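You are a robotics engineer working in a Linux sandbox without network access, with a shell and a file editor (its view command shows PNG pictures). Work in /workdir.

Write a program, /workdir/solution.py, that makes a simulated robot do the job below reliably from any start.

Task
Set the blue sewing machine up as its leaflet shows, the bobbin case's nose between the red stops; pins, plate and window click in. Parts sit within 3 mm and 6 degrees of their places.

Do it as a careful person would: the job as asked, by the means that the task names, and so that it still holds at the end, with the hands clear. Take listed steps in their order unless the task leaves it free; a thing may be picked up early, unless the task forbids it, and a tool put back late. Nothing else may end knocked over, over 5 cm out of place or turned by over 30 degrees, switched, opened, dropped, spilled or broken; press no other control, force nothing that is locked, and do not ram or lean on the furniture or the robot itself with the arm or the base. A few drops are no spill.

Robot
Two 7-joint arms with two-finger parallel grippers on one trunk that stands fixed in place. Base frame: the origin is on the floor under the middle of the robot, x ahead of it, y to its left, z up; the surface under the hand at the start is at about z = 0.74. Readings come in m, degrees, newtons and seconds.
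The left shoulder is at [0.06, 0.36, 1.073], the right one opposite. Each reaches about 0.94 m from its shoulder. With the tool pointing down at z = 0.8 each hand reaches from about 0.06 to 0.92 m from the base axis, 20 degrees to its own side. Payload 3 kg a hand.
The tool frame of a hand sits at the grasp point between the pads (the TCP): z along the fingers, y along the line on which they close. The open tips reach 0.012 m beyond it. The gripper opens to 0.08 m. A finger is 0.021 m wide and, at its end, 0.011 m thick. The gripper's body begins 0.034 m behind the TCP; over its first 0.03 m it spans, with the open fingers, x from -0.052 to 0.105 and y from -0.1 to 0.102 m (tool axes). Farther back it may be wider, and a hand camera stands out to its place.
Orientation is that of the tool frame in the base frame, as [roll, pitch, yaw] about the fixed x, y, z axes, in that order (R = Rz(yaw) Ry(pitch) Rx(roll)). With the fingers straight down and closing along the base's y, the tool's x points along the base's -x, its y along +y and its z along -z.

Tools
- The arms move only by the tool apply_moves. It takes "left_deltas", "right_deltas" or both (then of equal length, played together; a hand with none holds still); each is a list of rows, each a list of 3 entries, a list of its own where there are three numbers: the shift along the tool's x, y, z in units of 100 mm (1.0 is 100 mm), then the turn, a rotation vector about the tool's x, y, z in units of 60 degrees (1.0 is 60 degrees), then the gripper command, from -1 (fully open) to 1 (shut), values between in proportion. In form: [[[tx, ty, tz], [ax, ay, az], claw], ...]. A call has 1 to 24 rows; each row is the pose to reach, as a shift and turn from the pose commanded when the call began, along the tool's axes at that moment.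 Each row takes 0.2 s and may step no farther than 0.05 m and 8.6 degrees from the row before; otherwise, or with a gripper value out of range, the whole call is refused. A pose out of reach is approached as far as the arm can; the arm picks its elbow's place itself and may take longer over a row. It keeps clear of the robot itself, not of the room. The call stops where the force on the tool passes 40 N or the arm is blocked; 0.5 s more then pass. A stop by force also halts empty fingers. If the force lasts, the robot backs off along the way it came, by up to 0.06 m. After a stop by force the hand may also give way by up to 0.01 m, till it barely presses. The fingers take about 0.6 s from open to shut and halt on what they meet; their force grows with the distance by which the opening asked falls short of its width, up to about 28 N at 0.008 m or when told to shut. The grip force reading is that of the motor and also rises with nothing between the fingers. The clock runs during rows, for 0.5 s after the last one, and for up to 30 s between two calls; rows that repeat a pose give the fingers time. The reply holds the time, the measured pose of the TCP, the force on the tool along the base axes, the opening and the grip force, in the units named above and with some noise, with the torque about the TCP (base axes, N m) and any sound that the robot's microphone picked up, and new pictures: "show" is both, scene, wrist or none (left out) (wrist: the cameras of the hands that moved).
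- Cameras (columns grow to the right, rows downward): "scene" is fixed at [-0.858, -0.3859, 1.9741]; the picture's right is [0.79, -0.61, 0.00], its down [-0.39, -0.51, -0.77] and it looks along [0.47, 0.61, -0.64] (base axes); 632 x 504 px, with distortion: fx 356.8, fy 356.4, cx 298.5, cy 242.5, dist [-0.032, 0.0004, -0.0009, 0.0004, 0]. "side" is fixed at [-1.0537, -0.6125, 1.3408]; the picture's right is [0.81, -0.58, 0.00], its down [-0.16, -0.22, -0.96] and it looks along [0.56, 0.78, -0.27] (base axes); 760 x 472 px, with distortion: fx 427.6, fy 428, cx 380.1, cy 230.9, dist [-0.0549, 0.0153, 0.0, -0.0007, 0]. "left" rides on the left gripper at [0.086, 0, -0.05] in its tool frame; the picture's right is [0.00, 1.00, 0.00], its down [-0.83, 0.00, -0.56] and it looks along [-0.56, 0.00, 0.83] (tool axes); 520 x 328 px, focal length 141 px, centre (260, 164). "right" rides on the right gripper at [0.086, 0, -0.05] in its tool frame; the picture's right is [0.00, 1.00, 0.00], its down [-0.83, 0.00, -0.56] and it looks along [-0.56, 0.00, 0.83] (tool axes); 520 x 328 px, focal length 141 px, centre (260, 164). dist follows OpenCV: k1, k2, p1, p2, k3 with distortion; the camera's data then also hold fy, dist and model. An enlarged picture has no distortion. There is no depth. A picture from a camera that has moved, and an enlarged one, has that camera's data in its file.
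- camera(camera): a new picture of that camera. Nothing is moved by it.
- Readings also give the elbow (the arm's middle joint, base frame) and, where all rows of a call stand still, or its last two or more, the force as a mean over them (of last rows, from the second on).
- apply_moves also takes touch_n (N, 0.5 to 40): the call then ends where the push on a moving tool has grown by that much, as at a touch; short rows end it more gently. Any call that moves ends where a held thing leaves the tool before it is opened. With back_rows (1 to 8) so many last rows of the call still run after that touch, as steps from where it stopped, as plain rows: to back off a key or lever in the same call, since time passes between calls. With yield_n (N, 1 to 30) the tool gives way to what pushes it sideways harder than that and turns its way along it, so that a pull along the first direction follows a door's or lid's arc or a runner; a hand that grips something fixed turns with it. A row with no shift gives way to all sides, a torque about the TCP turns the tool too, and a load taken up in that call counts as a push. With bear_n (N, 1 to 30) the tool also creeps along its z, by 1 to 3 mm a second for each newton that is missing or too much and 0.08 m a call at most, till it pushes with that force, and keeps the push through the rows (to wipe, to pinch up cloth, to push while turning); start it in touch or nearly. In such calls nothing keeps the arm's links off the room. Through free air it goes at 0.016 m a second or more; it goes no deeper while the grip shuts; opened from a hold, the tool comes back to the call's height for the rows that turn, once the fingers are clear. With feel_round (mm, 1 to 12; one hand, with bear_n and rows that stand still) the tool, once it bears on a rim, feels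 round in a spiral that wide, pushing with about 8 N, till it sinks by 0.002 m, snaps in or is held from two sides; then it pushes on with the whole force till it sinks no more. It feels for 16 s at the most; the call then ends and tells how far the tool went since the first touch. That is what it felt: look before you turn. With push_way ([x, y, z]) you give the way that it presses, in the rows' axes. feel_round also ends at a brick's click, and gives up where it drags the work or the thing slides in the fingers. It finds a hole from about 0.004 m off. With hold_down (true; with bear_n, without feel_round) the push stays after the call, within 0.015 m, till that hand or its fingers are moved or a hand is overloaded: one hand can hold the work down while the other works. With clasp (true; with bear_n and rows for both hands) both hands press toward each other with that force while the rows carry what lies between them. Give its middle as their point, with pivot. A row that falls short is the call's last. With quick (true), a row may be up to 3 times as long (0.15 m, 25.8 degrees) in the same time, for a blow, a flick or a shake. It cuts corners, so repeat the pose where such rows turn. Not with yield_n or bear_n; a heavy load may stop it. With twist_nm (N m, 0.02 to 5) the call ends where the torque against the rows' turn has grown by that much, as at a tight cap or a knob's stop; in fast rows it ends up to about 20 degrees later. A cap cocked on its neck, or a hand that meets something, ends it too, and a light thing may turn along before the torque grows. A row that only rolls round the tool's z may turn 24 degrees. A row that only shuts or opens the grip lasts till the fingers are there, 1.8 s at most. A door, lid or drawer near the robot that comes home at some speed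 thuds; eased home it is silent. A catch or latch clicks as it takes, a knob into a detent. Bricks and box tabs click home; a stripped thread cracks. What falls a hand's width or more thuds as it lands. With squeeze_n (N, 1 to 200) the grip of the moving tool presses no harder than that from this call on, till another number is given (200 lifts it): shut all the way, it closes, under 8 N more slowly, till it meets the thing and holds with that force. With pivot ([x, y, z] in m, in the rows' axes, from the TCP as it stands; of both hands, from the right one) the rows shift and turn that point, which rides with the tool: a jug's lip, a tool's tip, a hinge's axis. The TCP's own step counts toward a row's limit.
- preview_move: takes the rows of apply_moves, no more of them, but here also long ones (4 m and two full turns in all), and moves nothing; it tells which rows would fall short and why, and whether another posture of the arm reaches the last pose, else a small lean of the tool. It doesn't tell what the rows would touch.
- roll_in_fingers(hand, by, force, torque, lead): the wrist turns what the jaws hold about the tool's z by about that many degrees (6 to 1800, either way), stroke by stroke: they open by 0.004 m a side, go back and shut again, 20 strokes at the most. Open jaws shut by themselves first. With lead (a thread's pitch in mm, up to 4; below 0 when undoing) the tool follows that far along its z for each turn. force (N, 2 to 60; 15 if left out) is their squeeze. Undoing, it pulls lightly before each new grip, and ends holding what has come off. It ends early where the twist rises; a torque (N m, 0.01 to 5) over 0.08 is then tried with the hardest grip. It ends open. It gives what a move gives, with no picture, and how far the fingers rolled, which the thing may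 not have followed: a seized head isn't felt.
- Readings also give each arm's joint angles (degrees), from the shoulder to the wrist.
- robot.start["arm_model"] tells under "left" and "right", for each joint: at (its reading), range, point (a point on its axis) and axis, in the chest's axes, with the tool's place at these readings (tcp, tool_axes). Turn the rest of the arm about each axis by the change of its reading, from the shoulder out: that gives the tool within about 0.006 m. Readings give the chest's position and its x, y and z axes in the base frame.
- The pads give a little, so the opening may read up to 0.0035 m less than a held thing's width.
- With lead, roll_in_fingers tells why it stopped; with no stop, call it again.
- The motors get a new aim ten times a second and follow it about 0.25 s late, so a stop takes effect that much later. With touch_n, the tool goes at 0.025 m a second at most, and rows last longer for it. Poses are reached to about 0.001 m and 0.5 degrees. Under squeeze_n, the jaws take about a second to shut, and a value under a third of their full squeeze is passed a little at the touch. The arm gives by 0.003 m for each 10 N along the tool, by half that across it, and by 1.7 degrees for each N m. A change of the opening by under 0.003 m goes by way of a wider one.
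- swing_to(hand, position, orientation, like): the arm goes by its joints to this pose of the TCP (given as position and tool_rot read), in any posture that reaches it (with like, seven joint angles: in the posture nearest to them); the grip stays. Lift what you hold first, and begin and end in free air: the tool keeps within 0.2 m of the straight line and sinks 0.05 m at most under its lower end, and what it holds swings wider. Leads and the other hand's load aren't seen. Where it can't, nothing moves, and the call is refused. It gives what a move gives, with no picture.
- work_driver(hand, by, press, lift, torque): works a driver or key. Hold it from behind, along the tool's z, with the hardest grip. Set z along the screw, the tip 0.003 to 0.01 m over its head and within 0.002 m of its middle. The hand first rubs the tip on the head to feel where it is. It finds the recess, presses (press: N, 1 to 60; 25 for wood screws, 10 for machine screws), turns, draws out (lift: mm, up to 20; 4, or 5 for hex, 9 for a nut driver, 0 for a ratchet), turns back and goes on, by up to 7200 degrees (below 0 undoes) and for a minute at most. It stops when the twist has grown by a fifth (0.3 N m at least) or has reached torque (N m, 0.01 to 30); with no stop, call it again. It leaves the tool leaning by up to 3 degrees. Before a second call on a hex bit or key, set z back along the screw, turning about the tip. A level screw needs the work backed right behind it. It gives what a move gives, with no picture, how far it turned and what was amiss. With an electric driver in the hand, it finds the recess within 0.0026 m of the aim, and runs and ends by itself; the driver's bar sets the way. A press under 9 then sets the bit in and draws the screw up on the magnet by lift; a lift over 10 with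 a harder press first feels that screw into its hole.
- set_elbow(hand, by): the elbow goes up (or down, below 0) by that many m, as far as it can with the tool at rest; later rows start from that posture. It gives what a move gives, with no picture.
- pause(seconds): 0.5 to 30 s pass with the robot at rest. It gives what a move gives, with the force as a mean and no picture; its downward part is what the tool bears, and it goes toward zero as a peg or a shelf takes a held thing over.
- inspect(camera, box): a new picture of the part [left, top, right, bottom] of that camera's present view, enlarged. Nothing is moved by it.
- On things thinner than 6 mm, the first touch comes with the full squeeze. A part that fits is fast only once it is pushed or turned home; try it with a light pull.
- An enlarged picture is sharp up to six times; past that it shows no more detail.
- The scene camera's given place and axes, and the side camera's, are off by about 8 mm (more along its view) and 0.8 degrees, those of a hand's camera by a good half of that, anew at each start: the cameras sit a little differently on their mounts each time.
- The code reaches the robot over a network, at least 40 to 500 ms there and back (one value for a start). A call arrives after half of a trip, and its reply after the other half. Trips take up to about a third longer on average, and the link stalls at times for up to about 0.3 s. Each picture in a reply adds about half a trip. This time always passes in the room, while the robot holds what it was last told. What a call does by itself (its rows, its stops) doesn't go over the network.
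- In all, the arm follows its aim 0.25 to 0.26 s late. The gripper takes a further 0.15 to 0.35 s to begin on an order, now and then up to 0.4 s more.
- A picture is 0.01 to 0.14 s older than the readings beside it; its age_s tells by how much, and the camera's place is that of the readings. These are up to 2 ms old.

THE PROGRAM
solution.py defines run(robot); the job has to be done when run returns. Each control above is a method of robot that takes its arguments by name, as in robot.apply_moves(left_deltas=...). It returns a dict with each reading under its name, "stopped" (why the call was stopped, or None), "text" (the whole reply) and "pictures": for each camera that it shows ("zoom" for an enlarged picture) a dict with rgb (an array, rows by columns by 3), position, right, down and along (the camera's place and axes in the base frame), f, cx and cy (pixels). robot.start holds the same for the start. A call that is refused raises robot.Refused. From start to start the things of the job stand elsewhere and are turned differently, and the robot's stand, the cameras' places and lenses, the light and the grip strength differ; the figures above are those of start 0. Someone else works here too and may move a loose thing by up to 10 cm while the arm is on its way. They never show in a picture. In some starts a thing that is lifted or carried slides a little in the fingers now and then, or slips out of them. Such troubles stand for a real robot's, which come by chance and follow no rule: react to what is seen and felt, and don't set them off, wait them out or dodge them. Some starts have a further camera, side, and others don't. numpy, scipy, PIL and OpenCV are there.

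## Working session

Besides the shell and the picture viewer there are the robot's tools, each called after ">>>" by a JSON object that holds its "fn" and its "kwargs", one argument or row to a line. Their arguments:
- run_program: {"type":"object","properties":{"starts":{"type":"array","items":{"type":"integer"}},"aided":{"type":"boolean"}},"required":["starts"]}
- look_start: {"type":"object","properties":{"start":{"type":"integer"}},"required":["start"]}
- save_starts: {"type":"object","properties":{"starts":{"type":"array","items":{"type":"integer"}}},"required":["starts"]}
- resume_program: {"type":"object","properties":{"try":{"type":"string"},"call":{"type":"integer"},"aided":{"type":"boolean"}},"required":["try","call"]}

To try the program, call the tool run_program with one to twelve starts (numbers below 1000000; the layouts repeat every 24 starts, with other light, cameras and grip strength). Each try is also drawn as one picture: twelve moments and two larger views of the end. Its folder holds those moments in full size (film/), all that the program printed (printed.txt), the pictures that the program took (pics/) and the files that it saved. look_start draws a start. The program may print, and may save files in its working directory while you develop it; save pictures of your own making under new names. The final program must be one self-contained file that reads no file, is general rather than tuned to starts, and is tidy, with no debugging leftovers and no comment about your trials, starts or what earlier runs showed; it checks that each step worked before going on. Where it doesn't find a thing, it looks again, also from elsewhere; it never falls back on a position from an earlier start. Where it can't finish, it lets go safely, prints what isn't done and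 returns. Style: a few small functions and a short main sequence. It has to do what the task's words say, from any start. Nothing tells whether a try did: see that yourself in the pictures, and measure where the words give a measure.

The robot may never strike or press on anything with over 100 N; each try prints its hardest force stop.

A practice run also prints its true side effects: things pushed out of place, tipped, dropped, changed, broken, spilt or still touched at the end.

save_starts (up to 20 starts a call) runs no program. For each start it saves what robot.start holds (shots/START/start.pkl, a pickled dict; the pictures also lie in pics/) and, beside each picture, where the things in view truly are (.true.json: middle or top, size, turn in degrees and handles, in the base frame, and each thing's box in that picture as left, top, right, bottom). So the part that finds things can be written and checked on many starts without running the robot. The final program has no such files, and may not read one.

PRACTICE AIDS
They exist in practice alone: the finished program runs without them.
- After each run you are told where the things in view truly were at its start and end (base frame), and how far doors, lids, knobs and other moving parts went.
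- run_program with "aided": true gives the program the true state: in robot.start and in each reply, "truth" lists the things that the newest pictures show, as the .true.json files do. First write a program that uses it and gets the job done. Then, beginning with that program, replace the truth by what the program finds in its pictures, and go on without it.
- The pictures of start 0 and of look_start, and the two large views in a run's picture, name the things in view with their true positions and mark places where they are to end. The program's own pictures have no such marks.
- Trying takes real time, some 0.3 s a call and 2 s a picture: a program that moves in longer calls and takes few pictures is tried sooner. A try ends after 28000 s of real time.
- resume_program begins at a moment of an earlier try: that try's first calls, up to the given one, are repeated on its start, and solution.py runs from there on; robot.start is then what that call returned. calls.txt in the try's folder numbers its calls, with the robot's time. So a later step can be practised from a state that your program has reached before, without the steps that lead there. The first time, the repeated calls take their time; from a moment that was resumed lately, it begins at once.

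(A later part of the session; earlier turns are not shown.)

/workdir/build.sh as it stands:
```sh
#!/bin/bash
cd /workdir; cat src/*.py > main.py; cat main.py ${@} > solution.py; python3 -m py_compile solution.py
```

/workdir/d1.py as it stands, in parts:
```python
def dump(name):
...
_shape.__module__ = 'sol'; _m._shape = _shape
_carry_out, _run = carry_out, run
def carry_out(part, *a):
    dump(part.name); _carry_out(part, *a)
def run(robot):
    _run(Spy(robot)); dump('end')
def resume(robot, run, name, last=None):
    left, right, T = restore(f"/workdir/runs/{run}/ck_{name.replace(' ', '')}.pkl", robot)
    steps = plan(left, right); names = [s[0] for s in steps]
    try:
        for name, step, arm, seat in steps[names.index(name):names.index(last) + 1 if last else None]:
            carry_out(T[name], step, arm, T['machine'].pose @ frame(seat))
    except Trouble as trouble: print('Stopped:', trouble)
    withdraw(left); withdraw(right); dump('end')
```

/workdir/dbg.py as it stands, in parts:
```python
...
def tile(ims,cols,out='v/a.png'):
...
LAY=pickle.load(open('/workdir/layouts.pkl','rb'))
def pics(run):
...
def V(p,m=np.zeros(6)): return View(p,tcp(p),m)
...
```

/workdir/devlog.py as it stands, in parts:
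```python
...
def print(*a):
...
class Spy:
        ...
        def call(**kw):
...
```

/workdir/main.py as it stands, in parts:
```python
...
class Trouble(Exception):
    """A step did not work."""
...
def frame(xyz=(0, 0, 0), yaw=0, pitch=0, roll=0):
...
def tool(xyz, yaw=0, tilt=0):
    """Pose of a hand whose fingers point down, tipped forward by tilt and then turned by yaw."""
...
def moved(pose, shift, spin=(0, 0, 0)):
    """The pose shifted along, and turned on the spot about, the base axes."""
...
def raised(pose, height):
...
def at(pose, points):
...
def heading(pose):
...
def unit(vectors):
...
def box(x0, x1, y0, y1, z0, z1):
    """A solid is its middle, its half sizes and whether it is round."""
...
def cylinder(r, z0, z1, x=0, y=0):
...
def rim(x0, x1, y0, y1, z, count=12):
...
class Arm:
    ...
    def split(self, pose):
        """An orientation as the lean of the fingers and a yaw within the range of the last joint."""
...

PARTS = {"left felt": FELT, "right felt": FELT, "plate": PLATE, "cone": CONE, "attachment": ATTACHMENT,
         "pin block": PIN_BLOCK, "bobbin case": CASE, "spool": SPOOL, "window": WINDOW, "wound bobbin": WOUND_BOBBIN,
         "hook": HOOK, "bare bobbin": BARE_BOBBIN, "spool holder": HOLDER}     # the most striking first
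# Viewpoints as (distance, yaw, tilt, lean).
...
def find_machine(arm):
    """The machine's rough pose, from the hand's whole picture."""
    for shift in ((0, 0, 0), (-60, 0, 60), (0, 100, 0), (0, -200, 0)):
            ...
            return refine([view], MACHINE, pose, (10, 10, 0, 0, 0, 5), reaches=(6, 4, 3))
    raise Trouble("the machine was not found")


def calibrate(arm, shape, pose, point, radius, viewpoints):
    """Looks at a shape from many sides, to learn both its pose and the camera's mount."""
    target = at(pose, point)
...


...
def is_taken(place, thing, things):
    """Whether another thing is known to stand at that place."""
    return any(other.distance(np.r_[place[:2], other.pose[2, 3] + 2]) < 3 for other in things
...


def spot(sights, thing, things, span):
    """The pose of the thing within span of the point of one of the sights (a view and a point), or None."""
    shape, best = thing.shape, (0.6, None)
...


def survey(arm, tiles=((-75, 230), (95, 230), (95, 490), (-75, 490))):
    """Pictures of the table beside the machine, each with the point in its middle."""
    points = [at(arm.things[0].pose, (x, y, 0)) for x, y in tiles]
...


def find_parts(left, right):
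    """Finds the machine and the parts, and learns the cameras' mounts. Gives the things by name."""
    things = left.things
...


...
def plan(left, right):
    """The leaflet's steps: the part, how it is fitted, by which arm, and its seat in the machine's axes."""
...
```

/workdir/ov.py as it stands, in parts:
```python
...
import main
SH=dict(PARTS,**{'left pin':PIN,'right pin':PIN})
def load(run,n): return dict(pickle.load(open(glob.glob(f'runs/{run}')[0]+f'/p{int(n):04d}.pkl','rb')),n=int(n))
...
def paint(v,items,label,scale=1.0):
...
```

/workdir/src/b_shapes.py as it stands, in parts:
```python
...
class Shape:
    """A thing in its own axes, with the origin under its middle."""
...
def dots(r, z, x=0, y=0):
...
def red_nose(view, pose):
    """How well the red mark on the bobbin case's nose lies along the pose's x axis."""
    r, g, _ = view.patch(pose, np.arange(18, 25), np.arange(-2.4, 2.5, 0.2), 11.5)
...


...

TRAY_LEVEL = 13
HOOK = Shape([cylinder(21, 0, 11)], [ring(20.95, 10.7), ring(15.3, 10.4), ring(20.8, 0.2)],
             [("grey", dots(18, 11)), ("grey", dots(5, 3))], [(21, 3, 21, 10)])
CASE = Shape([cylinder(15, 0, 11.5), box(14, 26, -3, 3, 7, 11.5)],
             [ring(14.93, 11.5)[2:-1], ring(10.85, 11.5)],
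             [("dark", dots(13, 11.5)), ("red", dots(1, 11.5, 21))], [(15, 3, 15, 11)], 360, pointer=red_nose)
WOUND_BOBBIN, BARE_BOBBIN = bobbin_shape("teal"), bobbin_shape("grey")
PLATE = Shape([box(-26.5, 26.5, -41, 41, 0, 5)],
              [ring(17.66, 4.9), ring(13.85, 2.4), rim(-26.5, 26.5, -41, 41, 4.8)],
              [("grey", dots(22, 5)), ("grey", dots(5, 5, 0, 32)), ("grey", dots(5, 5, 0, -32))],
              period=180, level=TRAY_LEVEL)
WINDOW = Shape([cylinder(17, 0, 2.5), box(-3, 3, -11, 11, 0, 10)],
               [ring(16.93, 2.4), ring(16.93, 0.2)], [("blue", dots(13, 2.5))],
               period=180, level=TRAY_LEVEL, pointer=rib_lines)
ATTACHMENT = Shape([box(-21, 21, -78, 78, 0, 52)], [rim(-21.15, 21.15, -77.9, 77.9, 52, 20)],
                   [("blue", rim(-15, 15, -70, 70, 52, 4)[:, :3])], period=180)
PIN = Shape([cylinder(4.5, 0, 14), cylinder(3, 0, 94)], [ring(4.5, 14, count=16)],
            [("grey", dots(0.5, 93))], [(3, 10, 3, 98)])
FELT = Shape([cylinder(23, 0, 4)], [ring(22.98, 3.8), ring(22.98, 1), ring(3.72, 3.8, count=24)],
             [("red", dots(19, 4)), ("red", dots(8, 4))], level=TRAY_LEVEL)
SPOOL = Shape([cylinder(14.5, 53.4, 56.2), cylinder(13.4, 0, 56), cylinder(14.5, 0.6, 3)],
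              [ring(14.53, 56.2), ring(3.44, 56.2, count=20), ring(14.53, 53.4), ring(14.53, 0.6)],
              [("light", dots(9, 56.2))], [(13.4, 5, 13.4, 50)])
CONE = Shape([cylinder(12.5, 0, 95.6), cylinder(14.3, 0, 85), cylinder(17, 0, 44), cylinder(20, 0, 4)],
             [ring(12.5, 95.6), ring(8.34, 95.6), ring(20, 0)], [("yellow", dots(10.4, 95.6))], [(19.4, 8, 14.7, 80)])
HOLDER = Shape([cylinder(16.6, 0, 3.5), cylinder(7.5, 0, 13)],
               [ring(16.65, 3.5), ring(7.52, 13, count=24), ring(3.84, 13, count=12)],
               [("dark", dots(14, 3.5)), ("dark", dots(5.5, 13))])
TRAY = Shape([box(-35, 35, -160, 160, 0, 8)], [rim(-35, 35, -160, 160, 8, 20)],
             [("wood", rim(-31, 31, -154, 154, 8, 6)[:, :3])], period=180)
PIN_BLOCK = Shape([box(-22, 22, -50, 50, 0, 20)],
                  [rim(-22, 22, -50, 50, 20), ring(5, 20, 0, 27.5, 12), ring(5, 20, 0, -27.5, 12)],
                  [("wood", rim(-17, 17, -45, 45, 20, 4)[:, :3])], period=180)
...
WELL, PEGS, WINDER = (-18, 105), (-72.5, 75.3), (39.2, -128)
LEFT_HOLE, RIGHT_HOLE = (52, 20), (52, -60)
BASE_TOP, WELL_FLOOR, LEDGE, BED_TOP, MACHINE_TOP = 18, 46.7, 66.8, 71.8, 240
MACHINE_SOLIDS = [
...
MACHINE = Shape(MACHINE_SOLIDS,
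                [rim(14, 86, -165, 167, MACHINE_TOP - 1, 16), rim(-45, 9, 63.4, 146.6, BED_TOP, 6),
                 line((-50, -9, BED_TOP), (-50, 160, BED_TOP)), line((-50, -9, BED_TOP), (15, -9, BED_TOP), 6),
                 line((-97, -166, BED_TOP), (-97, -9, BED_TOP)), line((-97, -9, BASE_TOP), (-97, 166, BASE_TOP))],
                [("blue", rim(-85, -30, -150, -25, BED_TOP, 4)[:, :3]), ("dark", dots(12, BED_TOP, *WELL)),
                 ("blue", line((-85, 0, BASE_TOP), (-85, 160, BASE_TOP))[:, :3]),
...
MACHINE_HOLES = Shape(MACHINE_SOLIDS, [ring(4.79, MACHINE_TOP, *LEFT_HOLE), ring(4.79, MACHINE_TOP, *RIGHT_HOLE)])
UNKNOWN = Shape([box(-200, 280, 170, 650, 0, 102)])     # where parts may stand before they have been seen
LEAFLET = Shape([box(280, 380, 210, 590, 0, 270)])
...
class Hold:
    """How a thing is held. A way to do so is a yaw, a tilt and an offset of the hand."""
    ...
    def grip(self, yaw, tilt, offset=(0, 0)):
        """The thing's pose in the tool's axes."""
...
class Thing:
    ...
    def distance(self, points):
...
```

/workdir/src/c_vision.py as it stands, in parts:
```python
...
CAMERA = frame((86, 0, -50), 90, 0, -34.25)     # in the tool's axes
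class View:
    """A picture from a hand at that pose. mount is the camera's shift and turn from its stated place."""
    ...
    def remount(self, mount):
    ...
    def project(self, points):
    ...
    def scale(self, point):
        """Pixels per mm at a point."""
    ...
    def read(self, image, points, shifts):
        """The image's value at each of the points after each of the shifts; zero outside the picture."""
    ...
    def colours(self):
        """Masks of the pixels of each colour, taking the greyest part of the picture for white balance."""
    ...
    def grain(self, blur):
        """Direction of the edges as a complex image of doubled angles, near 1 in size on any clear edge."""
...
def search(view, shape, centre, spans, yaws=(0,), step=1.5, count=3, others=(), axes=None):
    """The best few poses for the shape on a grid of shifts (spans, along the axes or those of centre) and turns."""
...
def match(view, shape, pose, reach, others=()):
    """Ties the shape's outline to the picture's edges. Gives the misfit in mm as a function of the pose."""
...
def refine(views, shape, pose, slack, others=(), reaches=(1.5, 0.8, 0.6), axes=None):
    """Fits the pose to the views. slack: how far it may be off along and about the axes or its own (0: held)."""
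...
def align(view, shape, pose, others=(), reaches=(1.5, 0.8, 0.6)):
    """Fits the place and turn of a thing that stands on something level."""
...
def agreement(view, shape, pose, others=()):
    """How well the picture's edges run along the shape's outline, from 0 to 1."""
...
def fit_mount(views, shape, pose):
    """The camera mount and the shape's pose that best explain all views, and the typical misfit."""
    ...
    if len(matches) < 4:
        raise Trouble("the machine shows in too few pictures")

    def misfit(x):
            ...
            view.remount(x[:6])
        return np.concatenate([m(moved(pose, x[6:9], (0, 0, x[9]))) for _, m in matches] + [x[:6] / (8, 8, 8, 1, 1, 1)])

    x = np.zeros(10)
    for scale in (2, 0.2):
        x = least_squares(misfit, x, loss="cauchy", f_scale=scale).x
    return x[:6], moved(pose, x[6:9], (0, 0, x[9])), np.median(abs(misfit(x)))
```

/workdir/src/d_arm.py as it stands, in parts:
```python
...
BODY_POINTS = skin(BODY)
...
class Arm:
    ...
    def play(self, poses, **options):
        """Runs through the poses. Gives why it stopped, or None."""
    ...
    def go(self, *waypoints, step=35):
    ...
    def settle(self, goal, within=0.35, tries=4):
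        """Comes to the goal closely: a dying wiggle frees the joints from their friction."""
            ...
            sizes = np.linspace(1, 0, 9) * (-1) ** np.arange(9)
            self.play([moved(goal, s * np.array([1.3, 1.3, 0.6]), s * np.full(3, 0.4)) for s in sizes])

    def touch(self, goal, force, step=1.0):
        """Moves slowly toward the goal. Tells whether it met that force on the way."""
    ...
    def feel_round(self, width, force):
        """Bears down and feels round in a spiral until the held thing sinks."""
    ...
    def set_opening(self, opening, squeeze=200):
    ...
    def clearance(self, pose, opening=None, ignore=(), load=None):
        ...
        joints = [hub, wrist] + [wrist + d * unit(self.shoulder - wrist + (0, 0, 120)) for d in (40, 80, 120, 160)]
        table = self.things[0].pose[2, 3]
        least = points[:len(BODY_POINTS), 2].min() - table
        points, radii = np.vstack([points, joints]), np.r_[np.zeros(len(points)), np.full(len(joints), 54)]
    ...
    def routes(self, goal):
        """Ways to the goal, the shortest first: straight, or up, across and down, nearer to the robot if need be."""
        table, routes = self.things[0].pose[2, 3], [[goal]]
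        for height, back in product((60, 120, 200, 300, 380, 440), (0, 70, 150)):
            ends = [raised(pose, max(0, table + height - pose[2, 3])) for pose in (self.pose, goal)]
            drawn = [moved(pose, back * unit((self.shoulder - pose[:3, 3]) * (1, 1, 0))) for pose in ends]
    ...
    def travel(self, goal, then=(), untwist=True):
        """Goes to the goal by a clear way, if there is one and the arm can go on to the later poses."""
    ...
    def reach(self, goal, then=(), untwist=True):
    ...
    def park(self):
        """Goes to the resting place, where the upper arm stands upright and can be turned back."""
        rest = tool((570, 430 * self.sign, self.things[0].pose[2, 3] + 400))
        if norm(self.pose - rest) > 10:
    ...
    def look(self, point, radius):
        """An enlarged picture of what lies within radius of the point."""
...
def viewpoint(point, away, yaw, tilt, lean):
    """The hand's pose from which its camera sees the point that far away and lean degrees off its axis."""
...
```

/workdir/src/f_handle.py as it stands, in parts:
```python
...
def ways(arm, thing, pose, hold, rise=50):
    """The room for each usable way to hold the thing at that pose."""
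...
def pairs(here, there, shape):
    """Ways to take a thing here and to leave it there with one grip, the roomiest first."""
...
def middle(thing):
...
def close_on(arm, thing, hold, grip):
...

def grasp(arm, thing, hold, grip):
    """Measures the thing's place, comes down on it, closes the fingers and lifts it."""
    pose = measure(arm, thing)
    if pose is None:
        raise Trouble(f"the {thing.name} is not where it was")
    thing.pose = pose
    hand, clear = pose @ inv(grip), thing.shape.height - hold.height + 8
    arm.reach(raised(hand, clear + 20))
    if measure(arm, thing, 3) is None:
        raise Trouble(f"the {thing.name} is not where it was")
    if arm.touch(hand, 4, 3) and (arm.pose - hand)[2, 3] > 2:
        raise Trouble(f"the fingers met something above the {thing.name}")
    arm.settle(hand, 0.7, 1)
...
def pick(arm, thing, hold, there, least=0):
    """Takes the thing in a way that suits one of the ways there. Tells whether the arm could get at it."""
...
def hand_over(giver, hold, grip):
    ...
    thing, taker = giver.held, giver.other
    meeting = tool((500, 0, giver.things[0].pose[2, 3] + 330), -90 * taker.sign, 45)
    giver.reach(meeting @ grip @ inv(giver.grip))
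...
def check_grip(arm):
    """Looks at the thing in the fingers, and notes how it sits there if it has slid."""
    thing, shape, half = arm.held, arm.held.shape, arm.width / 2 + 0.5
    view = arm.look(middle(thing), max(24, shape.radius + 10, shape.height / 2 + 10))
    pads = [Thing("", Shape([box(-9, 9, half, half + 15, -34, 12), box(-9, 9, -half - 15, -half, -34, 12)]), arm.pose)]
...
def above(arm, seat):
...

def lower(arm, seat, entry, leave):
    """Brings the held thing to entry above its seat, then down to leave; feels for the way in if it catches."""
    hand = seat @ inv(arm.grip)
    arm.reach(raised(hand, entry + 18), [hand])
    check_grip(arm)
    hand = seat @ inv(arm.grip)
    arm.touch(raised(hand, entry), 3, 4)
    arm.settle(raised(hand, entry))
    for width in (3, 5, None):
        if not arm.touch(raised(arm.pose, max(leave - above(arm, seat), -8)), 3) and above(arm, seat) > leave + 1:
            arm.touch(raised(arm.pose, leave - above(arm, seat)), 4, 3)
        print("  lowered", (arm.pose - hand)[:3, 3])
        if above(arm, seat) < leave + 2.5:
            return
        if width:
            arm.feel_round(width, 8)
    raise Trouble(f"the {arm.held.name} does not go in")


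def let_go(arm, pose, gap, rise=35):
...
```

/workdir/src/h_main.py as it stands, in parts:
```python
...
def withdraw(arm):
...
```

```bash
cd /workdir; python3 - <<'E'
def sub(p,*pairs):
    s=open(p).read()
    for a,b in zip(pairs[::2],pairs[1::2]):
        assert a in s,(p,a); s=s.replace(a,b)
    open(p,'w').write(s)
open('ed.py','w').write('''def sub(p,*pairs):
    p='/workdir/'+p; s=open(p).read()
    for a,b in zip(pairs[::2],pairs[1::2]):
        assert a in s,(p,a); s=s.replace(a,b)
    open(p,'w').write(s)
def redef(p,name,new):
    "replaces a top-level function (or method, if new is indented)"
    import re
    p='/workdir/'+p; s=open(p).read(); ind=re.match(' *',name).group()
    m=re.search(r'^'+ind+r'def '+name.strip()+r'\\(.*?(?=\\n+'+ind+r'\\S|\\n+\\S|\\n*\\Z)',s,re.S|re.M); assert m,name
    open(p,'w').write(s[:m.start()]+new.strip('\\n')+s[m.end():])
''')
sub('src/b_shapes.py',"= 18, 46.7, 66.8, 71.8, 240","= 18, 47, 66.5, 71.5, 240",
'''TRAY = Shape([box(-35, 35, -160, 160, 0, 8)], [rim(-35, 35, -160, 160, 8, 20)],
             [("wood", rim(-31, 31, -154, 154, 8, 6)[:, :3])], period=180)''',
'''TRAY = Shape([box(-35, 35, -160, 160, 0, 8)] + [cylinder(9, 0, TRAY_LEVEL, 0, y) for y in (-115, -45, 10, 90)])''',
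'''TRAY_LEVEL = 13''','''TABLE, TRAY_LEVEL = 740, 13''')
sub('src/c_vision.py','''m(moved(pose, x[6:9], (0, 0, x[9]))) for _, m in matches] + [x[:6] / (8, 8, 8, 1, 1, 1)])

    x = np.zeros(10)''','''m(moved(pose, (*x[6:8], 0), (0, 0, x[8]))) for _, m in matches]
                              + [x[:6] / (8, 8, 8, 1, 1, 1)])

    x = np.zeros(9)''',"moved(pose, x[6:9], (0, 0, x[9])), np.median","moved(pose, (*x[6:8], 0), (0, 0, x[8])), np.median",
'"the machine shows in too few pictures"','"too few pictures show what the camera is measured by"')
sub('src/d_arm.py','''s * np.full(3, 0.4)) for s in sizes])''','''s * np.full(3, 0.4)) for s in sizes], touch_n=10)''',
'''        table = self.things[0].pose[2, 3]
        least = points[:len(BODY_POINTS), 2].min() - table''','''        least = points[:len(BODY_POINTS), 2].min() - TABLE''',
'''        table, routes = self.things[0].pose[2, 3], [[goal]]''','''        routes = [[goal]]''',"max(0, table + height","max(0, TABLE + height",
"self.things[0].pose[2, 3] + 400","TABLE + 400")
E
cat > src/e_find.py <<'E'
# ---------------------------------------------------------------- finding things

PARTS = {"left felt": FELT, "right felt": FELT, "plate": PLATE, "cone": CONE, "attachment": ATTACHMENT,
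         "pin block": PIN_BLOCK, "bobbin case": CASE, "spool": SPOOL, "window": WINDOW, "wound bobbin": WOUND_BOBBIN,
         "hook": HOOK, "bare bobbin": BARE_BOBBIN, "spool holder": HOLDER}     # the most striking first
# Viewpoints as (distance, yaw, tilt, lean).
HOLE_VIEWS = [(250, 0, -10, -15), (220, 50, -10, -25), (250, 80, 10, 0), (160, 20, 25, -30), (135, 10, 0, 12),
              (220, -40, 0, -5), (300, 0, 30, 0)]
FELT_VIEWS = [(330, 0, 20, 0), (260, -40, 0, -5), (280, -75, -10, -25), (170, -20, 0, -20), (300, 0, -20, 0),
              (250, 50, -10, -25), (280, 80, 10, 0), (170, 30, 10, -32)]


def find_machine(arm):
    """The machine's rough pose, from the hand's whole picture."""
    for shift in ((0, 0, 0), (-60, 0, 60), (0, 100, 0), (0, -200, 0)):
        arm.go(moved(arm.pose, shift))
        view = View(arm.robot.camera(camera=arm.side)["pictures"][arm.side], arm.pose, arm.mount)
        for pose in search(view, MACHINE, frame((700, -200, TABLE)), (200, 250, 0), range(-20, 21, 5), 5, 1):
            return refine([view], MACHINE, pose, (10, 10, 0, 0, 0, 5), reaches=(6, 4, 3))
    raise Trouble("the machine was not found")


def calibrate(arm, shape, pose, point, radius, viewpoints):
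    """Looks at a shape from many sides, to learn both its pose and the camera's mount."""
    target = at(pose, point)
    views = [arm.look(target, radius) for away, yaw, tilt, lean in viewpoints
             if arm.travel(viewpoint(target, away, yaw, tilt, lean))]
    arm.mount, pose, misfit = fit_mount(views, shape, pose)
    print(arm.side, len(views), arm.mount.round(2), pose[:3, 3].round(2), round(heading(pose), 2), misfit)
    return pose


def overview(arm, point, radius, away=370):
    """A picture of what lies around the point, from as nearly above as the arm can get."""
    x, y, _ = point - arm.shoulder
    for tilt, lean in ((-10, -10), (0, -10), (-10, 10), (0, 0), (10, 0), (20, 0)):
        if arm.travel(viewpoint(point, away, np.degrees(np.arctan2(y, x)) / 2, tilt, lean)):
            return arm.look(point, radius)


def levels_at(place, thing, things):
    """The heights of the surfaces on which the thing could lie at that place."""
    return [TABLE] + [other.pose[2, 3] + solid[2] + solid[5] for other in things
                      if other is not thing and other.pose is not None for solid in other.shape.solids
                      if distance([solid], np.r_[at(inv(other.pose), place)[:2], solid[2]]) < 1]


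def rest(view, shape, pose, levels, others=()):
    """Tells the height of a thing by its size in the picture, and fits it there or on one of the levels nearby."""
    pose = refine([view], shape, pose, (9, 9, 15, 0, 0, 0), others)
    ray = pose[:3, 3] - view.eye
    drop = min(np.subtract(levels, pose[2, 3]), key=abs)
    return align(view, shape, moved(pose, ray / ray[2] * drop * (abs(drop) < 5)), others)


def is_taken(place, thing, things):
    """Whether another thing is known to stand at that place."""
    return any(other.distance(place + (0, 0, 2)) < 0 for other in things
               if other is not thing and other.pose is not None and other.shape not in (TRAY, UNKNOWN))


def spot(sights, thing, things, span, levels):
    """The pose of the thing within span of the point of one of the sights (a view and a point), or None."""
    shape, best = thing.shape, (0.6, None)
    step = 1.5 if shape.radius < 30 else 2.5
    yaws = np.arange(0, shape.period or 1, np.degrees(2 * step / max(shape.radius, 25)))
    for (view, point), level in product(sights, levels):
        for pose in search(view, shape, frame((*point[:2], TABLE + level)), (span, span, 0), yaws, step, 4):
            if not is_taken(pose[:3, 3], thing, things):
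                pose = align(view, shape, pose, reaches=(1.3 * step, 1, 0.8))
                best = max(best, (agreement(view, shape, pose), pose), key=lambda item: item[0])
    print("spot", thing.name, round(best[0], 2), None if best[1] is None else best[1][:3, 3].round())
    return best[1]


def survey(arm, tiles=((-75, 230), (95, 230), (95, 490), (-75, 490))):
    """Pictures of the table beside the machine, each with the point in its middle."""
    points = [at(arm.things[0].pose, (x, y, 0)) for x, y in tiles]
    return [(view, point) for point in points if (view := overview(arm, point, 125))]


def find_parts(left, right):
    """Finds the machine and the parts, and learns the cameras' mounts. Gives the things by name."""
    things = left.things
    machine = Thing("machine", MACHINE, find_machine(right))
    unknown = Thing("unknown", UNKNOWN, machine.pose)
    things += [machine, Thing("leaflet", LEAFLET, machine.pose), unknown]
    left.park()
    machine.pose = calibrate(right, MACHINE_HOLES, machine.pose, (52, -20, MACHINE_TOP), 45, HOLE_VIEWS)
    right.park()
    sights = survey(left)
    calibrate(left, FELT, spot(sights, Thing("felt", FELT), things, 160, [TRAY_LEVEL]), (0, 0, 4), 30, FELT_VIEWS)
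    for view, _ in sights:
        view.remount(left.mount)
    things.remove(unknown)
    for name, shape in PARTS.items():
        things.append(Thing(name, shape))
        things[-1].pose = spot(sights, things[-1], things, 160, [shape.level])
    named = {thing.name: thing for thing in things}
    plate = named["plate"].pose
    side = np.sign(at(inv(plate), named["window"].pose[:3, 3])[1])
    things.append(Thing("tray", TRAY, plate @ frame(yaw=90 + 90 * side) @ frame((0, -90, -TRAY_LEVEL))))
    for name, y in (("left pin", 27.5), ("right pin", -27.5)):
        things.append(Thing(name, PIN, named["pin block"].pose @ frame((0, y, 6))))
    return {thing.name: thing for thing in things}


def measure(view, thing, things, guess, span=10):
    """The thing's pose from a close view, if it is within span of the guess."""
    shape, others = thing.shape, [other for other in things if other.shape is PIN and other is not thing]
    for pose in search(view, shape, guess, (span, span, 14), (-6, 0, 6) if shape.period else (0,), 1, 1, others):
        pose = rest(view, shape, pose, [guess[2, 3]] + levels_at(pose[:3, 3], thing, things), others)
        print("  measure", thing.name, (pose - guess)[:3, 3], round(heading(inv(guess) @ pose), 1), round(agreement(view, shape, pose, others), 2))
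        if agreement(view, shape, pose, others) > 0.55:
            return pose


def find_again(arm, thing, seat):
    """Looks for a thing at its seat, around the place where it last was, and then all over the table."""
    things, last, thing.pose = arm.things, thing.pose, None
    left, right = sorted((arm, arm.other), key=lambda a: -a.sign)
    if last is not None and norm((last - seat)[:2, 3]) < 40:
        if view := overview(arm, at(seat, (0, 0, thing.shape.height)), thing.shape.radius + 25, 200):
            thing.pose = measure(view, thing, things, seat, 15)
    if thing.shape is PIN and thing.pose is None:
        thing.pose = last
    if thing.pose is None and last is not None:
        point = np.r_[last[:2, 3], TABLE]
        for looker in sorted((left, right), key=lambda a: norm(a.shoulder - point)):
            looker.other.park()
            if view := overview(looker, point, 115):
                thing.pose = spot([(view, point)], thing, things, 140, (0, TRAY_LEVEL, BED_TOP))
                break
    if thing.pose is None:
        right.park()
        thing.pose = spot(survey(left), thing, things, 160, (0, TRAY_LEVEL))
E
python3 - <<'E'
from ed import *
f='src/f_handle.py'
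redef(f,'measure','''
def look_at(arm, thing, span=10):
    """Notes the pose of a thing that the camera faces."""
    view = arm.look(middle(thing), max(thing.shape.radius, thing.shape.height / 2) + span)
    pose = measure(view, thing, arm.things, thing.pose, span)
    if pose is None:
        raise Trouble(f"the {thing.name} is not where it should be")
    thing.pose = pose
''')
redef(f,'grasp','''
def grasp(arm, thing, hold, grip):
    """Measures the thing's place, comes down on it, closes the fingers and lifts it."""
    look_at(arm, thing)
    hand = thing.pose @ inv(grip)
    arm.reach(raised(hand, thing.shape.height - hold.height + 20))
    if arm.touch(hand, 4, 3) and (arm.pose - hand)[2, 3] > 2:
        raise Trouble(f"the fingers met something above the {thing.name}")
    arm.settle(hand, 0.7, 1)
    close_on(arm, thing, hold, grip)
    arm.go(raised(arm.pose, 40))
''')
sub(f,"giver.things[0].pose[2, 3] + 330","TABLE + 330",
'''    view = arm.look(middle(thing), max(24,''','''    if shape.height < 20 and unit(at(inv(thing.pose) @ arm.pose, CAMERA[:3, 3]))[2] < 0.45:
        return
    view = arm.look(middle(thing), max(24,''',
'''    """Looks at the thing in the fingers, and notes how it sits there if it has slid."""''',
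'''    """Looks at the thing in the fingers, unless it is flat and seen edge on, and notes how far it has slid."""''')
redef(f,'lower','''
def lower(arm, seat, entry, leave):
    """Brings the held thing to entry above its seat, then down to leave; feels for the way in if it catches."""
    hand = seat @ inv(arm.grip)
    arm.reach(raised(hand, entry + 18), [hand])
    check_grip(arm)
    hand = seat @ inv(arm.grip)
    if not arm.touch(raised(hand, entry), 3, 4):
        arm.settle(raised(hand, entry))
    for width in (3, 5, None):
        if not arm.touch(raised(arm.pose, max(leave - above(arm, seat), -8)), 3) and above(arm, seat) > leave + 1:
            arm.touch(raised(arm.pose, leave - above(arm, seat)), 4, 3)
        print("  lowered", (arm.pose - hand)[:3, 3])
        if above(arm, seat) < leave + 2:
            return
        if width:
            arm.feel_round(width, 8)
    raise Trouble(f"the {arm.held.name} does not go in")
''')
redef(f,'let_go','''
def let_go(arm, pose, gap, rise):
    """Opens the fingers by gap a side and draws them up."""
    arm.set_opening(arm.width + 1 + 2 * gap)
    arm.held.pose, arm.held = pose, None
    arm.go(raised(arm.pose, max(rise, 25)), step=15)
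''')
redef(f,'press','''
def rub(arm, pose, radius, force):
    """Circles and twists around the pose, pressing down, so that a part under the tips finds its seat."""
    angles = np.linspace(0, 4 * np.pi, 23)
    sizes = np.minimum(1, np.minimum(angles, angles[::-1]) / 2)
    poses = [moved(pose, size * radius * np.array([np.cos(a), np.sin(a), 0]), (0, 0, 3 * size * radius * np.sin(a / 2)))
             for a, size in zip(angles, sizes)]
    arm.play(poses, bear_n=force, push_way=(-arm.pose[2, :3]).tolist())
    arm.go(raised(arm.pose, 5))


def press(arm, part, point, opening, tilt, clicks):
    """Presses on the point of a part with the finger tips until it is down and there have been that many clicks."""
    arm.opening, force = opening, 10 if arm.clicks < clicks else 3
    hand = tool(at(part.pose, point), 0, tilt) @ frame((-10.5 * np.clip(tilt / 15, -1, 1), 0, -12))
    arm.reach(raised(hand, 22))
    for radius in (2, 4, None):
        arm.touch(raised(hand, 7), 3, 4)
        arm.touch(raised(hand, -6), force)
        height = (arm.pose - hand)[2, 3]
        print("  pressed", (arm.pose - hand)[:3, 3], arm.clicks)
        is_home = arm.clicks >= clicks and -4 < height < 0.5 + force / 7
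        if is_home or height < -4 or not radius:
            break
        rub(arm, arm.pose, radius, force + radius)
    arm.go(raised(arm.pose, 22))
    if not is_home:
        raise Trouble(f"the {part.name} is not home")
''')
E
cat > src/g_steps.py <<'E'
# ---------------------------------------------------------------- the steps

@dataclass
class Step:
    """How one part is fitted."""
    name: str
    side: str
    seat: tuple           # in the machine's axes
    hold: Hold
    entry: float          # how high above the seat the part must come in
    leave: float          # and where the fingers let it go,
    gap: float            # opening this far a side
    ways: tuple = ()      # the ways to hold it there; if none are given, any that have room
    lean: float = 0       # of the part as it goes in
    press: tuple = ()     # the point that the tips press on afterwards, their opening and their tilt
    clicks: bool = False


INTO_WELL, CAMERA_UP = ((0, 27, (0, 0)),), (-35, -27, -45)
ON_FELT = MACHINE_TOP + 4
PIN_BY_TOP = Hold(6, 79, (40, 30), gap=8)
PIN_BY_FOOT = Hold(6, 26, (60,), offsets=((5, 0),))
FELT_BY_RIM = Hold(46, 0.3, (0, -5, -10), gap=4)
STEPS = [
    Step("hook", "left", (*WELL, WELL_FLOOR), Hold(42, 4.5, (27,), gap=4), 18, 9.5, 1.5, INTO_WELL,
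         press=((0, 0, 11), 14, 27)),
    Step("bobbin case", "left", (*WELL, WELL_FLOOR + 4),
         Hold(30, 4.3, (27,), (0, 15, 30, 330, 345, 150, 165, 180, 195, 210), gap=4, edge=5), 11, 3.2, 2.5, INTO_WELL,
         press=((0, 0, 11.5), 8, 27)),
    Step("wound bobbin", "left", (*WELL, WELL_FLOOR + 6.8), Hold(20.4, 3.8, (27,), edge=5), 11, 5.2, 3, INTO_WELL,
         press=((0, 0, 11.7), 0, 27)),
    # One finger goes into the plate's hole, the other onto its short edge.
    Step("plate", "left", (*WELL, LEDGE), Hold(25, 0.5, (27,), (0, 180), ((0, 28), (0, -28)), 4), 8, 4.5, 2,
         ((0, 27, (0, 28)), (0, 27, (0, -28))), press=((-20, 0, 5), 0, 27), clicks=True),
    Step("window", "left", (*WELL, LEDGE + 2.5), Hold(22, 3, (27,), (0, 180), edge=5), 6, 0, 4, INTO_WELL,
         press=((0, 0, 10), 0, 33), clicks=True),
    # The attachment leans forward, or the hand would meet the machine's arm.
    Step("attachment", "left", (*PEGS, BASE_TOP + 1.5), Hold(42.3, 42.6, (0, 10), (90, 270), ((30, 0), (40, 0))),
         14, 3.5, 12, ((270, 10, (40, 0)), (270, 0, (30, 0))), lean=10, press=((0, 0, 52), 0, 27)),
    Step("right pin", "right", (*RIGHT_HOLE, MACHINE_TOP - 18), PIN_BY_FOOT, 21, 3, 6, press=((0, 0, 94), 0, 10),
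         clicks=True),
    Step("left pin", "right", (*LEFT_HOLE, MACHINE_TOP - 18), PIN_BY_FOOT, 21, 3, 6, press=((0, 0, 94), 0, 10),
         clicks=True),
    Step("left felt", "right", (*LEFT_HOLE, MACHINE_TOP), FELT_BY_RIM, 79, 34, 4),
    Step("right felt", "right", (*RIGHT_HOLE, MACHINE_TOP), FELT_BY_RIM, 79, 34, 4),
    Step("spool", "right", (*RIGHT_HOLE, ON_FELT), Hold(27, 30, CAMERA_UP), 75, 0, 4),
    Step("cone", "right", (*LEFT_HOLE, ON_FELT), Hold(28, 75, CAMERA_UP), 75, 0, 4),
    Step("bare bobbin", "right", (*WINDER, MACHINE_TOP + 2.3), Hold(20.4, 2.4, CAMERA_UP), 19, 0, 4),
    Step("spool holder", "right", (*RIGHT_HOLE, ON_FELT + 56.5), Hold(16, 3.9, CAMERA_UP), 18.5, 0, 4)]


def take_pin(arm, pin, hold, there):
    """The other hand draws the pin out of the block by its top, and this one takes it over near its foot."""
    way = max(there, key=there.get)
    if not pick(arm.other, pin, PIN_BY_TOP, {((way[0] + 180) % 360, tilt, (0, 0)): 12 for tilt in PIN_BY_TOP.tilts}):
        raise Trouble(f"the {pin.name} is out of reach")
    hand_over(arm.other, hold, hold.grip(*way))


def bring(arm, part, step, seat):
    """Fetches the part and lets it go at its seat."""
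    there = dict.fromkeys(step.ways, 12) or ways(arm, part, raised(seat, step.leave + 8), step.hold,
                                                 step.entry + 10 - step.leave)
    (take_pin if part.shape is PIN else fetch)(arm, part, step.hold, there)
    lower(arm, seat @ frame((-step.lean / 10, 0, 0), pitch=-step.lean), step.entry, step.leave)
    let_go(arm, seat, step.gap, max(step.entry, part.shape.height) - step.hold.height - step.leave + 12)


def is_at(part, seat, within):
    """Whether the part is that near to its seat, and turned like it."""
    period = part.shape.period
    error = (heading(inv(seat) @ part.pose) + period / 2) % period - period / 2 if period else 0
    return norm((part.pose - seat)[:2, 3]) < within and abs((part.pose - seat)[2, 3]) < 3 * within and abs(error) < 4 * within


def finish(arm, part, step, seat, clicks):
    """Makes sure that the part is home: by pressing on it, or else by a look."""
    if step.press:
        press(arm, part, *step.press, clicks + step.clicks)
    else:
        look_at(arm, part, 5)
        if not is_at(part, seat, 2):
            raise Trouble(f"the {part.name} does not sit right")
    part.pose = seat


E
python3 - <<'E'
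from ed import *
f='src/h_main.py'
redef(f,'carry_out','''
def carry_out(arm, part, step, seat):
    """Does one step. If something goes wrong, finds the part anew and tries again."""
    clicks = arm.clicks
    for _ in range(5):
        try:
            if part.pose is None:
                raise Trouble(f"the {part.name} was not found")
            if not is_at(part, seat, 4 if step.press else 2):
                bring(arm, part, step, seat)
            return finish(arm, part, step, seat, clicks)
        except Trouble as trouble:
            print(f"Trying again: {trouble}.")
            withdraw(arm), withdraw(arm.other)
            find_again(arm, part, seat)
    raise Trouble(f"the {part.name} could not be fitted")
''')
redef(f,'run','''
def run(robot):
    things, steps = [], list(STEPS)
    arms = {side: Arm(robot, side, things) for side in ("left", "right")}
    arms["left"].other, arms["right"].other = arms["right"], arms["left"]
    try:
        parts = find_parts(arms["left"], arms["right"])
        for step in STEPS:
            carry_out(arms[step.side], parts[step.name], step, parts["machine"].pose @ frame(step.seat))
            steps.remove(step)
    except Trouble as trouble:
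        print(f"Stopped: {trouble}. Not fitted: {', '.join(step.name for step in steps)}.")
    for arm in arms.values():
        try:
            withdraw(arm)
        except Trouble as trouble:
            print(f"The {arm.side} hand stays where it is: {trouble}.")
''')
sub('d1.py','''def carry_out(part, *a):
    dump(part.name); _carry_out(part, *a)''','''def carry_out(arm, part, *a):
    dump(part.name); _carry_out(arm, part, *a)''','''    steps = plan(left, right); names = [s[0] for s in steps]''','''    names = [s.name for s in STEPS]''',
'''for name, step, arm, seat in steps[''','''for step in STEPS[''',"carry_out(T[name], step, arm, T['machine'].pose @ frame(seat))","carry_out(ARMS[step.side], T[step.name], step, T['machine'].pose @ frame(step.seat))")
E
./build.sh; cat > t22.py <<'E'
from ov import *
for run,n,name in (('031_start5',228,'window'),('031_start3',184,'window'),('031_start5',116,'bobbin case'),('031_start0',196,'window')):
    p=load(run,n); v=V(p,p['mount']); c=v.eye+v.pose[:3,:3]@np.r_[(v.size/2-v.middle)/v.focal,1]*370
    things=[Thing('machine',MACHINE,p['things']['machine'])]
    spot([(v,c)],Thing(name,SH[name]),things,140,(0,13,71.5))
    if n==228:
        P=load(run,222)['things']['window']; px=v.project(at(P,dots(13,2.5))).astype(int); print(v.rgb[px[:,1],px[:,0]].mean(0),v.colours['blue'][px[:,1],px[:,0]],np.median(v.rgb.reshape(-1,3),0))
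E
python3 t22.py
```

```text
spot window 0.6 None
[59.39 77.59 89.46] [ True  True  True  True  True  True  True  True] [74.94 81.1  86.85]
spot window 0.69 [593. 146. 753.]
spot bobbin case 0.87 [ 581. -206.  753.]
spot window 0.82 [639. -95. 812.]
```

```bash
cd /workdir; cat > t22.py <<'E'
from ov import *
ims=[]
for run,n,name in (('031_start5',228,'window'),('031_start3',184,'window'),('031_start5',116,'bobbin case')):
    p=load(run,n); v=V(p,p['mount']); c=v.eye+v.pose[:3,:3]@np.r_[(v.size/2-v.middle)/v.focal,1]*370
    sh=SH[name]; print(v.scale(c),v.size)
    for lev in (0,13):
        for P in search(v,sh,frame((*c[:2],740+lev)),(140,140,0),np.arange(0,sh.period,7),1.5,2):
            Q=align(v,sh,P,reaches=(2,1,.8)); Z=refine([v],sh,Q,(9,9,15,0,0,0)); print(lev,P[:3,3],Q[:3,3],round(agreement(v,sh,Q),2),Z[:3,3],round(agreement(v,sh,Z),2))
    ims.append(cv2.resize(paint(v,[],''),(385,328)))
    ims.append(cv2.resize((abs(v.grain(1.0))*255).astype(np.uint8)[::-1,::-1,None].repeat(3,2),(385,328)))
tile(ims[:4],4)
E
python3 t22.py
```

```text
1.417837837837838 [520 328]
0 [ 561.38 -201.42  740.  ] [ 561.04 -200.16  740.  ] 0.46 [ 558.75 -200.96  749.06] 0.58
0 [ 639.38 -274.92  740.  ] [ 638.6  -275.38  740.  ] 0.41 [ 645.4  -277.37  724.09] 0.42
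13 [ 558.38 -201.42  753.  ] [ 557.7  -201.17  753.  ] 0.59 [ 558.72 -200.97  749.17] 0.58
13 [ 633.38 -273.42  753.  ] [ 634.05 -273.9   753.  ] 0.42 [ 633.57 -273.65  754.15] 0.42
1.4067567567567574 [520 328]
0 [596.17 147.94 740.  ] [596.56 147.57 740.  ] 0.64 [593.57 146.07 750.75] 0.67
0 [578.17  -5.06 740.  ] [578.38  -3.35 740.  ] 0.38 [576.6   -0.51 749.21] 0.37
13 [593.17 144.94 753.  ] [592.89 145.85 753.  ] 0.68 [593.53 146.06 750.87] 0.67
13 [575.17  -0.56 753.  ] [575.86   0.67 753.  ] 0.39 [576.28  -0.33 750.41] 0.38
1.4178378378378378 [520 328]
0 [ 586.45 -205.26  740.  ] [ 585.39 -205.05  740.  ] 0.85 [ 583.1  -205.31  746.7 ] 0.89
0 [ 581.95 -200.76  740.  ] [ 580.96 -201.46  740.  ] 0.6 [ 578.65 -202.04  747.15] 0.58
13 [ 580.45 -205.26  753.  ] [ 580.81 -205.56  753.  ] 0.87 [ 583.01 -205.32  746.99] 0.89
13 [ 578.95 -199.26  753.  ] [ 579.26 -201.1   753.  ] 0.62 [ 578.72 -201.27  753.98] 0.63
```

View /workdir/v/a.png

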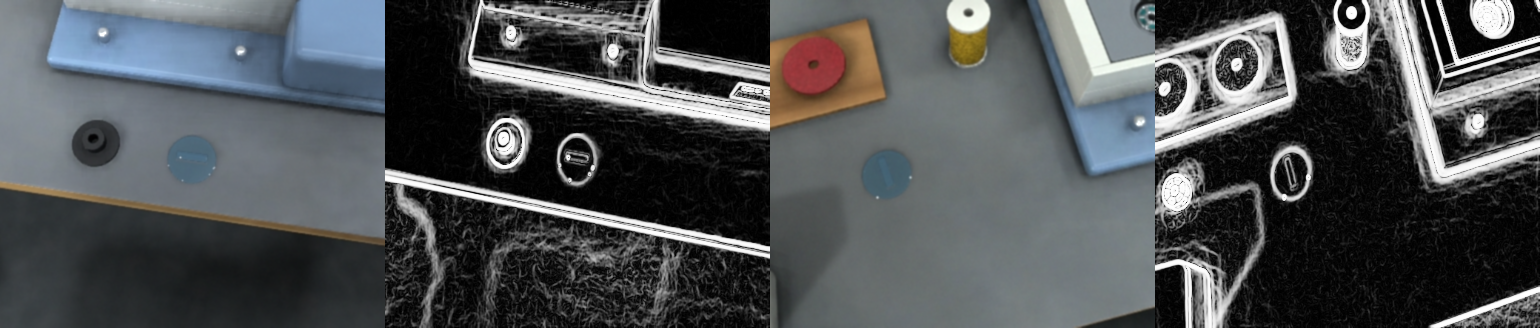

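```bash
cd /workdir; python3 - <<'E'
from ed import *
f='src/e_find.py'
redef(f,'is_taken','''
def is_possible(place, thing, things, known):
    """Whether nothing else stands at that place and, if all around is known, something bears the thing there."""
    gap = place[2] - max(levels_at(place, thing, [other for other in things if other.shape is not UNKNOWN]))
    return gap > -6 and (gap < 6 or not known)
''')
redef(f,'spot','''
def spot(sights, thing, things, levels):
    """The pose of the thing at one of the levels near the point of one of the sights (a view and a point), or None."""
    shape, best = thing.shape, (0.5, None)
    step = 1.5 if shape.radius < 30 else 2.5
    yaws = np.arange(0, shape.period or 1, np.degrees(2 * step / max(shape.radius, 25)))
    for (view, point), level in product(sights, levels):
        for pose in search(view, shape, frame((*point[:2], TABLE + level)), (160, 160, 0), yaws, step, 4):
            if is_possible(pose[:3, 3], thing, things, len(levels) > 1):
                pose = align(view, shape, pose, reaches=(1.3 * step, 1, 0.8))
                score = agreement(view, shape, refine([view], shape, pose, (3, 3, 5, 0, 0, 0), reaches=(1,)))
                best = max(best, (score, pose), key=lambda item: item[0])
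    print("spot", thing.name, round(best[0], 2), None if best[1] is None else best[1][:3, 3].round())
    return best[1]
''')
sub(f,"things, 160, [","things, [","things, 140, (","things, (","things, 160, (","things, (")
E
./build.sh; cat > t7.py <<'E'
from dbg import *
import sys,time,main
from multiprocessing import Pool
TR={'left felt':'spool felt','right felt':'spool felt','plate':'hook plate','cone':'sewing cone','attachment':'flat-bed attachment','pin block':'block','spool':'thread spool','window':'bobbin window','hook':'rotary hook'}
MO=pickle.load(open('mounts010.pkl','rb'))
def one(s):
    sc=[]; main.print=lambda *a: sc.append(a[2])
    M=frame((*LAY[s][0]*1000,740)); things=[Thing('',MACHINE,M),Thing('',LEAFLET,M)]
    vs=[V(p,MO[s]) for p in pics(f'runs/010_start{s}') if p['cam']=='left'][:4]
    sights=[(v,at(M,(x,y,0))) for v,(x,y) in zip(vs,((-75, 230), (95, 230), (95, 490), (-75, 490)))]
    truth=list(LAY[s][1])
    truth.append(dict(name='block',centre=np.mean([t['centre'] for t in truth if t['name']=='spool pin'],0)))
    out=[]; t0=time.time()
    for name,shape in PARTS.items():
        t=Thing(name,shape); things.append(t); t.pose=spot(sights,t,things,[shape.level])
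        tr=np.array([t_['centre'][:2] for t_ in truth if t_['name']==TR.get(name,name)])*1000
        out.append(f"{sc[-1]:.2f}@{norm(tr-t.pose[:2,3],axis=1).min():<4.1f}"+(f"{(heading(t.pose)-[t_['yaw'] for t_ in truth if t_['name']==TR.get(name,name)][0]-90+90)%180-90:4.0f}" if shape.pointer else '    ') if t.pose is not None else '    --       ')
    return out+[f'{time.time()-t0:.0f}s']
with Pool(2) as P: R=P.map(one,(1,3,4,5,6,7,8,9))
for i,n in enumerate(list(PARTS)+['t']): print(n[-8:].ljust(9),' '.join(r[i] for r in R))
E
OMP_NUM_THREADS=1 python3 t7.py
```

```text
eft felt  0.92@1.1      0.93@0.7      0.91@0.5      0.93@0.9      0.94@1.0      0.93@1.2      0.91@0.6      0.92@0.4     
ght felt  0.92@1.1      0.93@0.7      0.91@0.5      0.93@0.9      0.94@1.0      0.93@1.2      0.91@0.6      0.92@0.4     
plate     0.97@0.5      0.96@0.8      0.95@0.6      0.96@1.5      0.95@0.3      0.92@0.7      0.94@0.1      0.95@0.4     
cone      0.93@0.6      0.79@0.2      0.93@0.2      0.92@0.7      0.90@0.4      0.96@0.5      0.96@0.6      0.94@0.5     
tachment  0.79@2.3      0.95@0.4      0.91@0.6      0.83@1.2      0.89@0.1      0.86@2.2      0.88@1.3      0.91@0.8     
in block  0.73@0.9      0.76@0.5      0.77@0.9      0.75@1.1      0.73@1.0      0.77@0.9      0.80@1.1      0.73@1.1     
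bin case  0.86@6.4    0 0.85@5.4    1 0.88@4.5    0 0.83@5.9   -0 0.83@5.3    0 0.88@5.6    1 0.85@5.5    0 0.85@5.8    0
spool     0.89@0.4      0.95@0.3      0.88@0.5      0.94@0.7      0.93@0.4      0.94@0.8      0.90@0.3      0.86@0.1     
window    0.89@0.3    0 0.96@0.5    0 0.95@0.3    1 0.97@1.0    1 0.96@0.3   -0 0.97@1.5    1 0.89@0.3   -7 0.91@0.3    1
d bobbin  0.95@0.6      0.95@0.7      0.96@0.1      0.98@0.3      0.93@0.7      0.92@0.3      0.96@0.5      0.97@1.1     
hook      0.81@0.6      0.83@0.4      0.90@0.5      0.84@0.5      0.91@0.4      0.93@2.0      0.81@0.4      0.95@0.8     
e bobbin  0.79@0.4      0.95@1.3      0.87@0.2      0.87@0.6      0.98@0.5      0.88@0.5      0.95@0.1      0.95@1.3     
l holder  0.86@0.1      0.87@1.0      0.92@1.1      0.85@2.2      0.88@0.5      0.87@2.5      0.85@1.2      0.92@0.4     
t         47s 46s 57s 55s 54s 53s 52s 52s
```

```bash
cd /workdir; python3 - <<'E'
from ed import *
f='src/e_find.py'
sub(f,"return gap > -6 and (gap < 6 or not known)","return gap > -2 and (gap < 2 or not known)","(0, TRAY_LEVEL, BED_TOP))","LEVELS)","things, (0, TRAY_LEVEL))","things, LEVELS)",
"# Viewpoints as","LEVELS = (0, 8, TRAY_LEVEL, BASE_TOP, BED_TOP)      # above the table, where a stray part may lie\n# Viewpoints as")
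E
./build.sh devlog.py d1.py; cat > sm.sh <<'E'
#!/bin/bash
# sm.sh run : one line per step
python3 - "$@" <<'P'
import sys,re,glob
for d in sorted(glob.glob(f'/workdir/runs/{sys.argv[1]}*'),key=lambda d:int(d.split('start')[1])):
    print('--',d.split('/')[-1])
    t=open(d+'/log.txt').read()
    for part in re.split(r'^== ',t,flags=re.M)[1:]:
        L=part.split('\n'); name=L[0].split(':')[0]; call=re.search(r'call (\d+), clock (\d+)',L[0]); o=f'{name[-9:]:9s} {call[1]:>3s} '
        for l in L[1:]:
            n=[round(float(x),1) for x in re.findall(r'-?\d+\.?\d*',l)]
            if l.startswith('  measure'): o+=f'm{np3(n)} ' if 0 else f'm({n[0]:g},{n[1]:g},{n[2]:g};{n[3]:g};{l.split()[-1]}) '
            elif l.startswith('  held'): o+=f'h({n[1]:g}>{n[2]:g};{n[4]:g},{n[5]:g},{n[6]:g}) '
            elif l.startswith('  lowered'): o+=f'L({n[0]:g},{n[1]:g},{n[2]:g}) '
            elif l.startswith('  pressed'): o+=f'P({n[2]:g}) '
            elif l.startswith('  put down'): o+='PUT '
            elif l.startswith(('Trying','Stopped')): o+='!!'+l.split(': ',1)[1][:60]+' '
            elif l.startswith('spot'): o+='s'+' '.join(l.split()[-4:])+' '
            if 'heard' in l: o+=l.split('heard: ')[1].split(' /')[0].upper()+' '
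            if 'N' in l and 'passed' in l: o+='FORCE '
        print(o)
P
E
chmod +x sm.sh; ./sm.sh 031_start2
```

```text
-- 031_start2
hook       55 m(0.8,1.2,0;-0;0.65) m(0.3,0.6,0;-0;0.57) h(0.3>0.4;3.8,-0.1,-4.5) L(0.1,-0.1,10.4) P(-1.9) 
bbin case  82 m(-1,-0.1,0;3;0.85) m(-1.2,-2,0;0.8;0.77) h(0.2>0.7;2.2,-0.6,-1.5) L(-0.2,-0.1,2.2) P(-1.8) 
nd bobbin 108 m(-1.1,0.5,0;0;0.97) m(-1.8,-0.8,0;0;0.92) h(0.1>0.4;1.9,-0.8,-1.4) L(-0.6,-0.7,7) L(-10.2,3.3,1.2) P(-0) 
plate     132 m(-1,-0.1,0;-0.6;0.89) m(-1.1,-0.6,0;0.6;0.61) h(0.1>0.6;-0.8,0.1,-2.5) L(-0.6,-0.5,5.4) P(-0.5) 
window    158 m(1.3,-0.2,0;-1.2;0.76) m(-2,-0.5,0;13.2;0.74) h(0.3>0.7;0.8,-0.9,-0.6) PUT m(-0.4,-0.8,0;-0.4;0.8) m(-1.9,0.2,0;1.3;0.68) h(0.2>0.5;0.8,-0.5,-0.6) FORCE FORCE L(-3.6,-2.5,6.5) SNAP L(-3.5,-2.3,2.3) POP L(-11.9,2.7,0.1) !!the left hand has no clear way to [644. -95. 864.]. sspot window 0.6 sspot window 0.64 !!neither hand can get at the window. sspot window 0.6 sspot window 0.6 !!the window was not found. sspot window 0.81 m(-4.5,-10.4,0;0.5;0.05) !!the window is not where it was. sspot window 0.6 sspot window 0.67 !!the window could not be fitted. Not fitted: window, attachme 
end       273 
```

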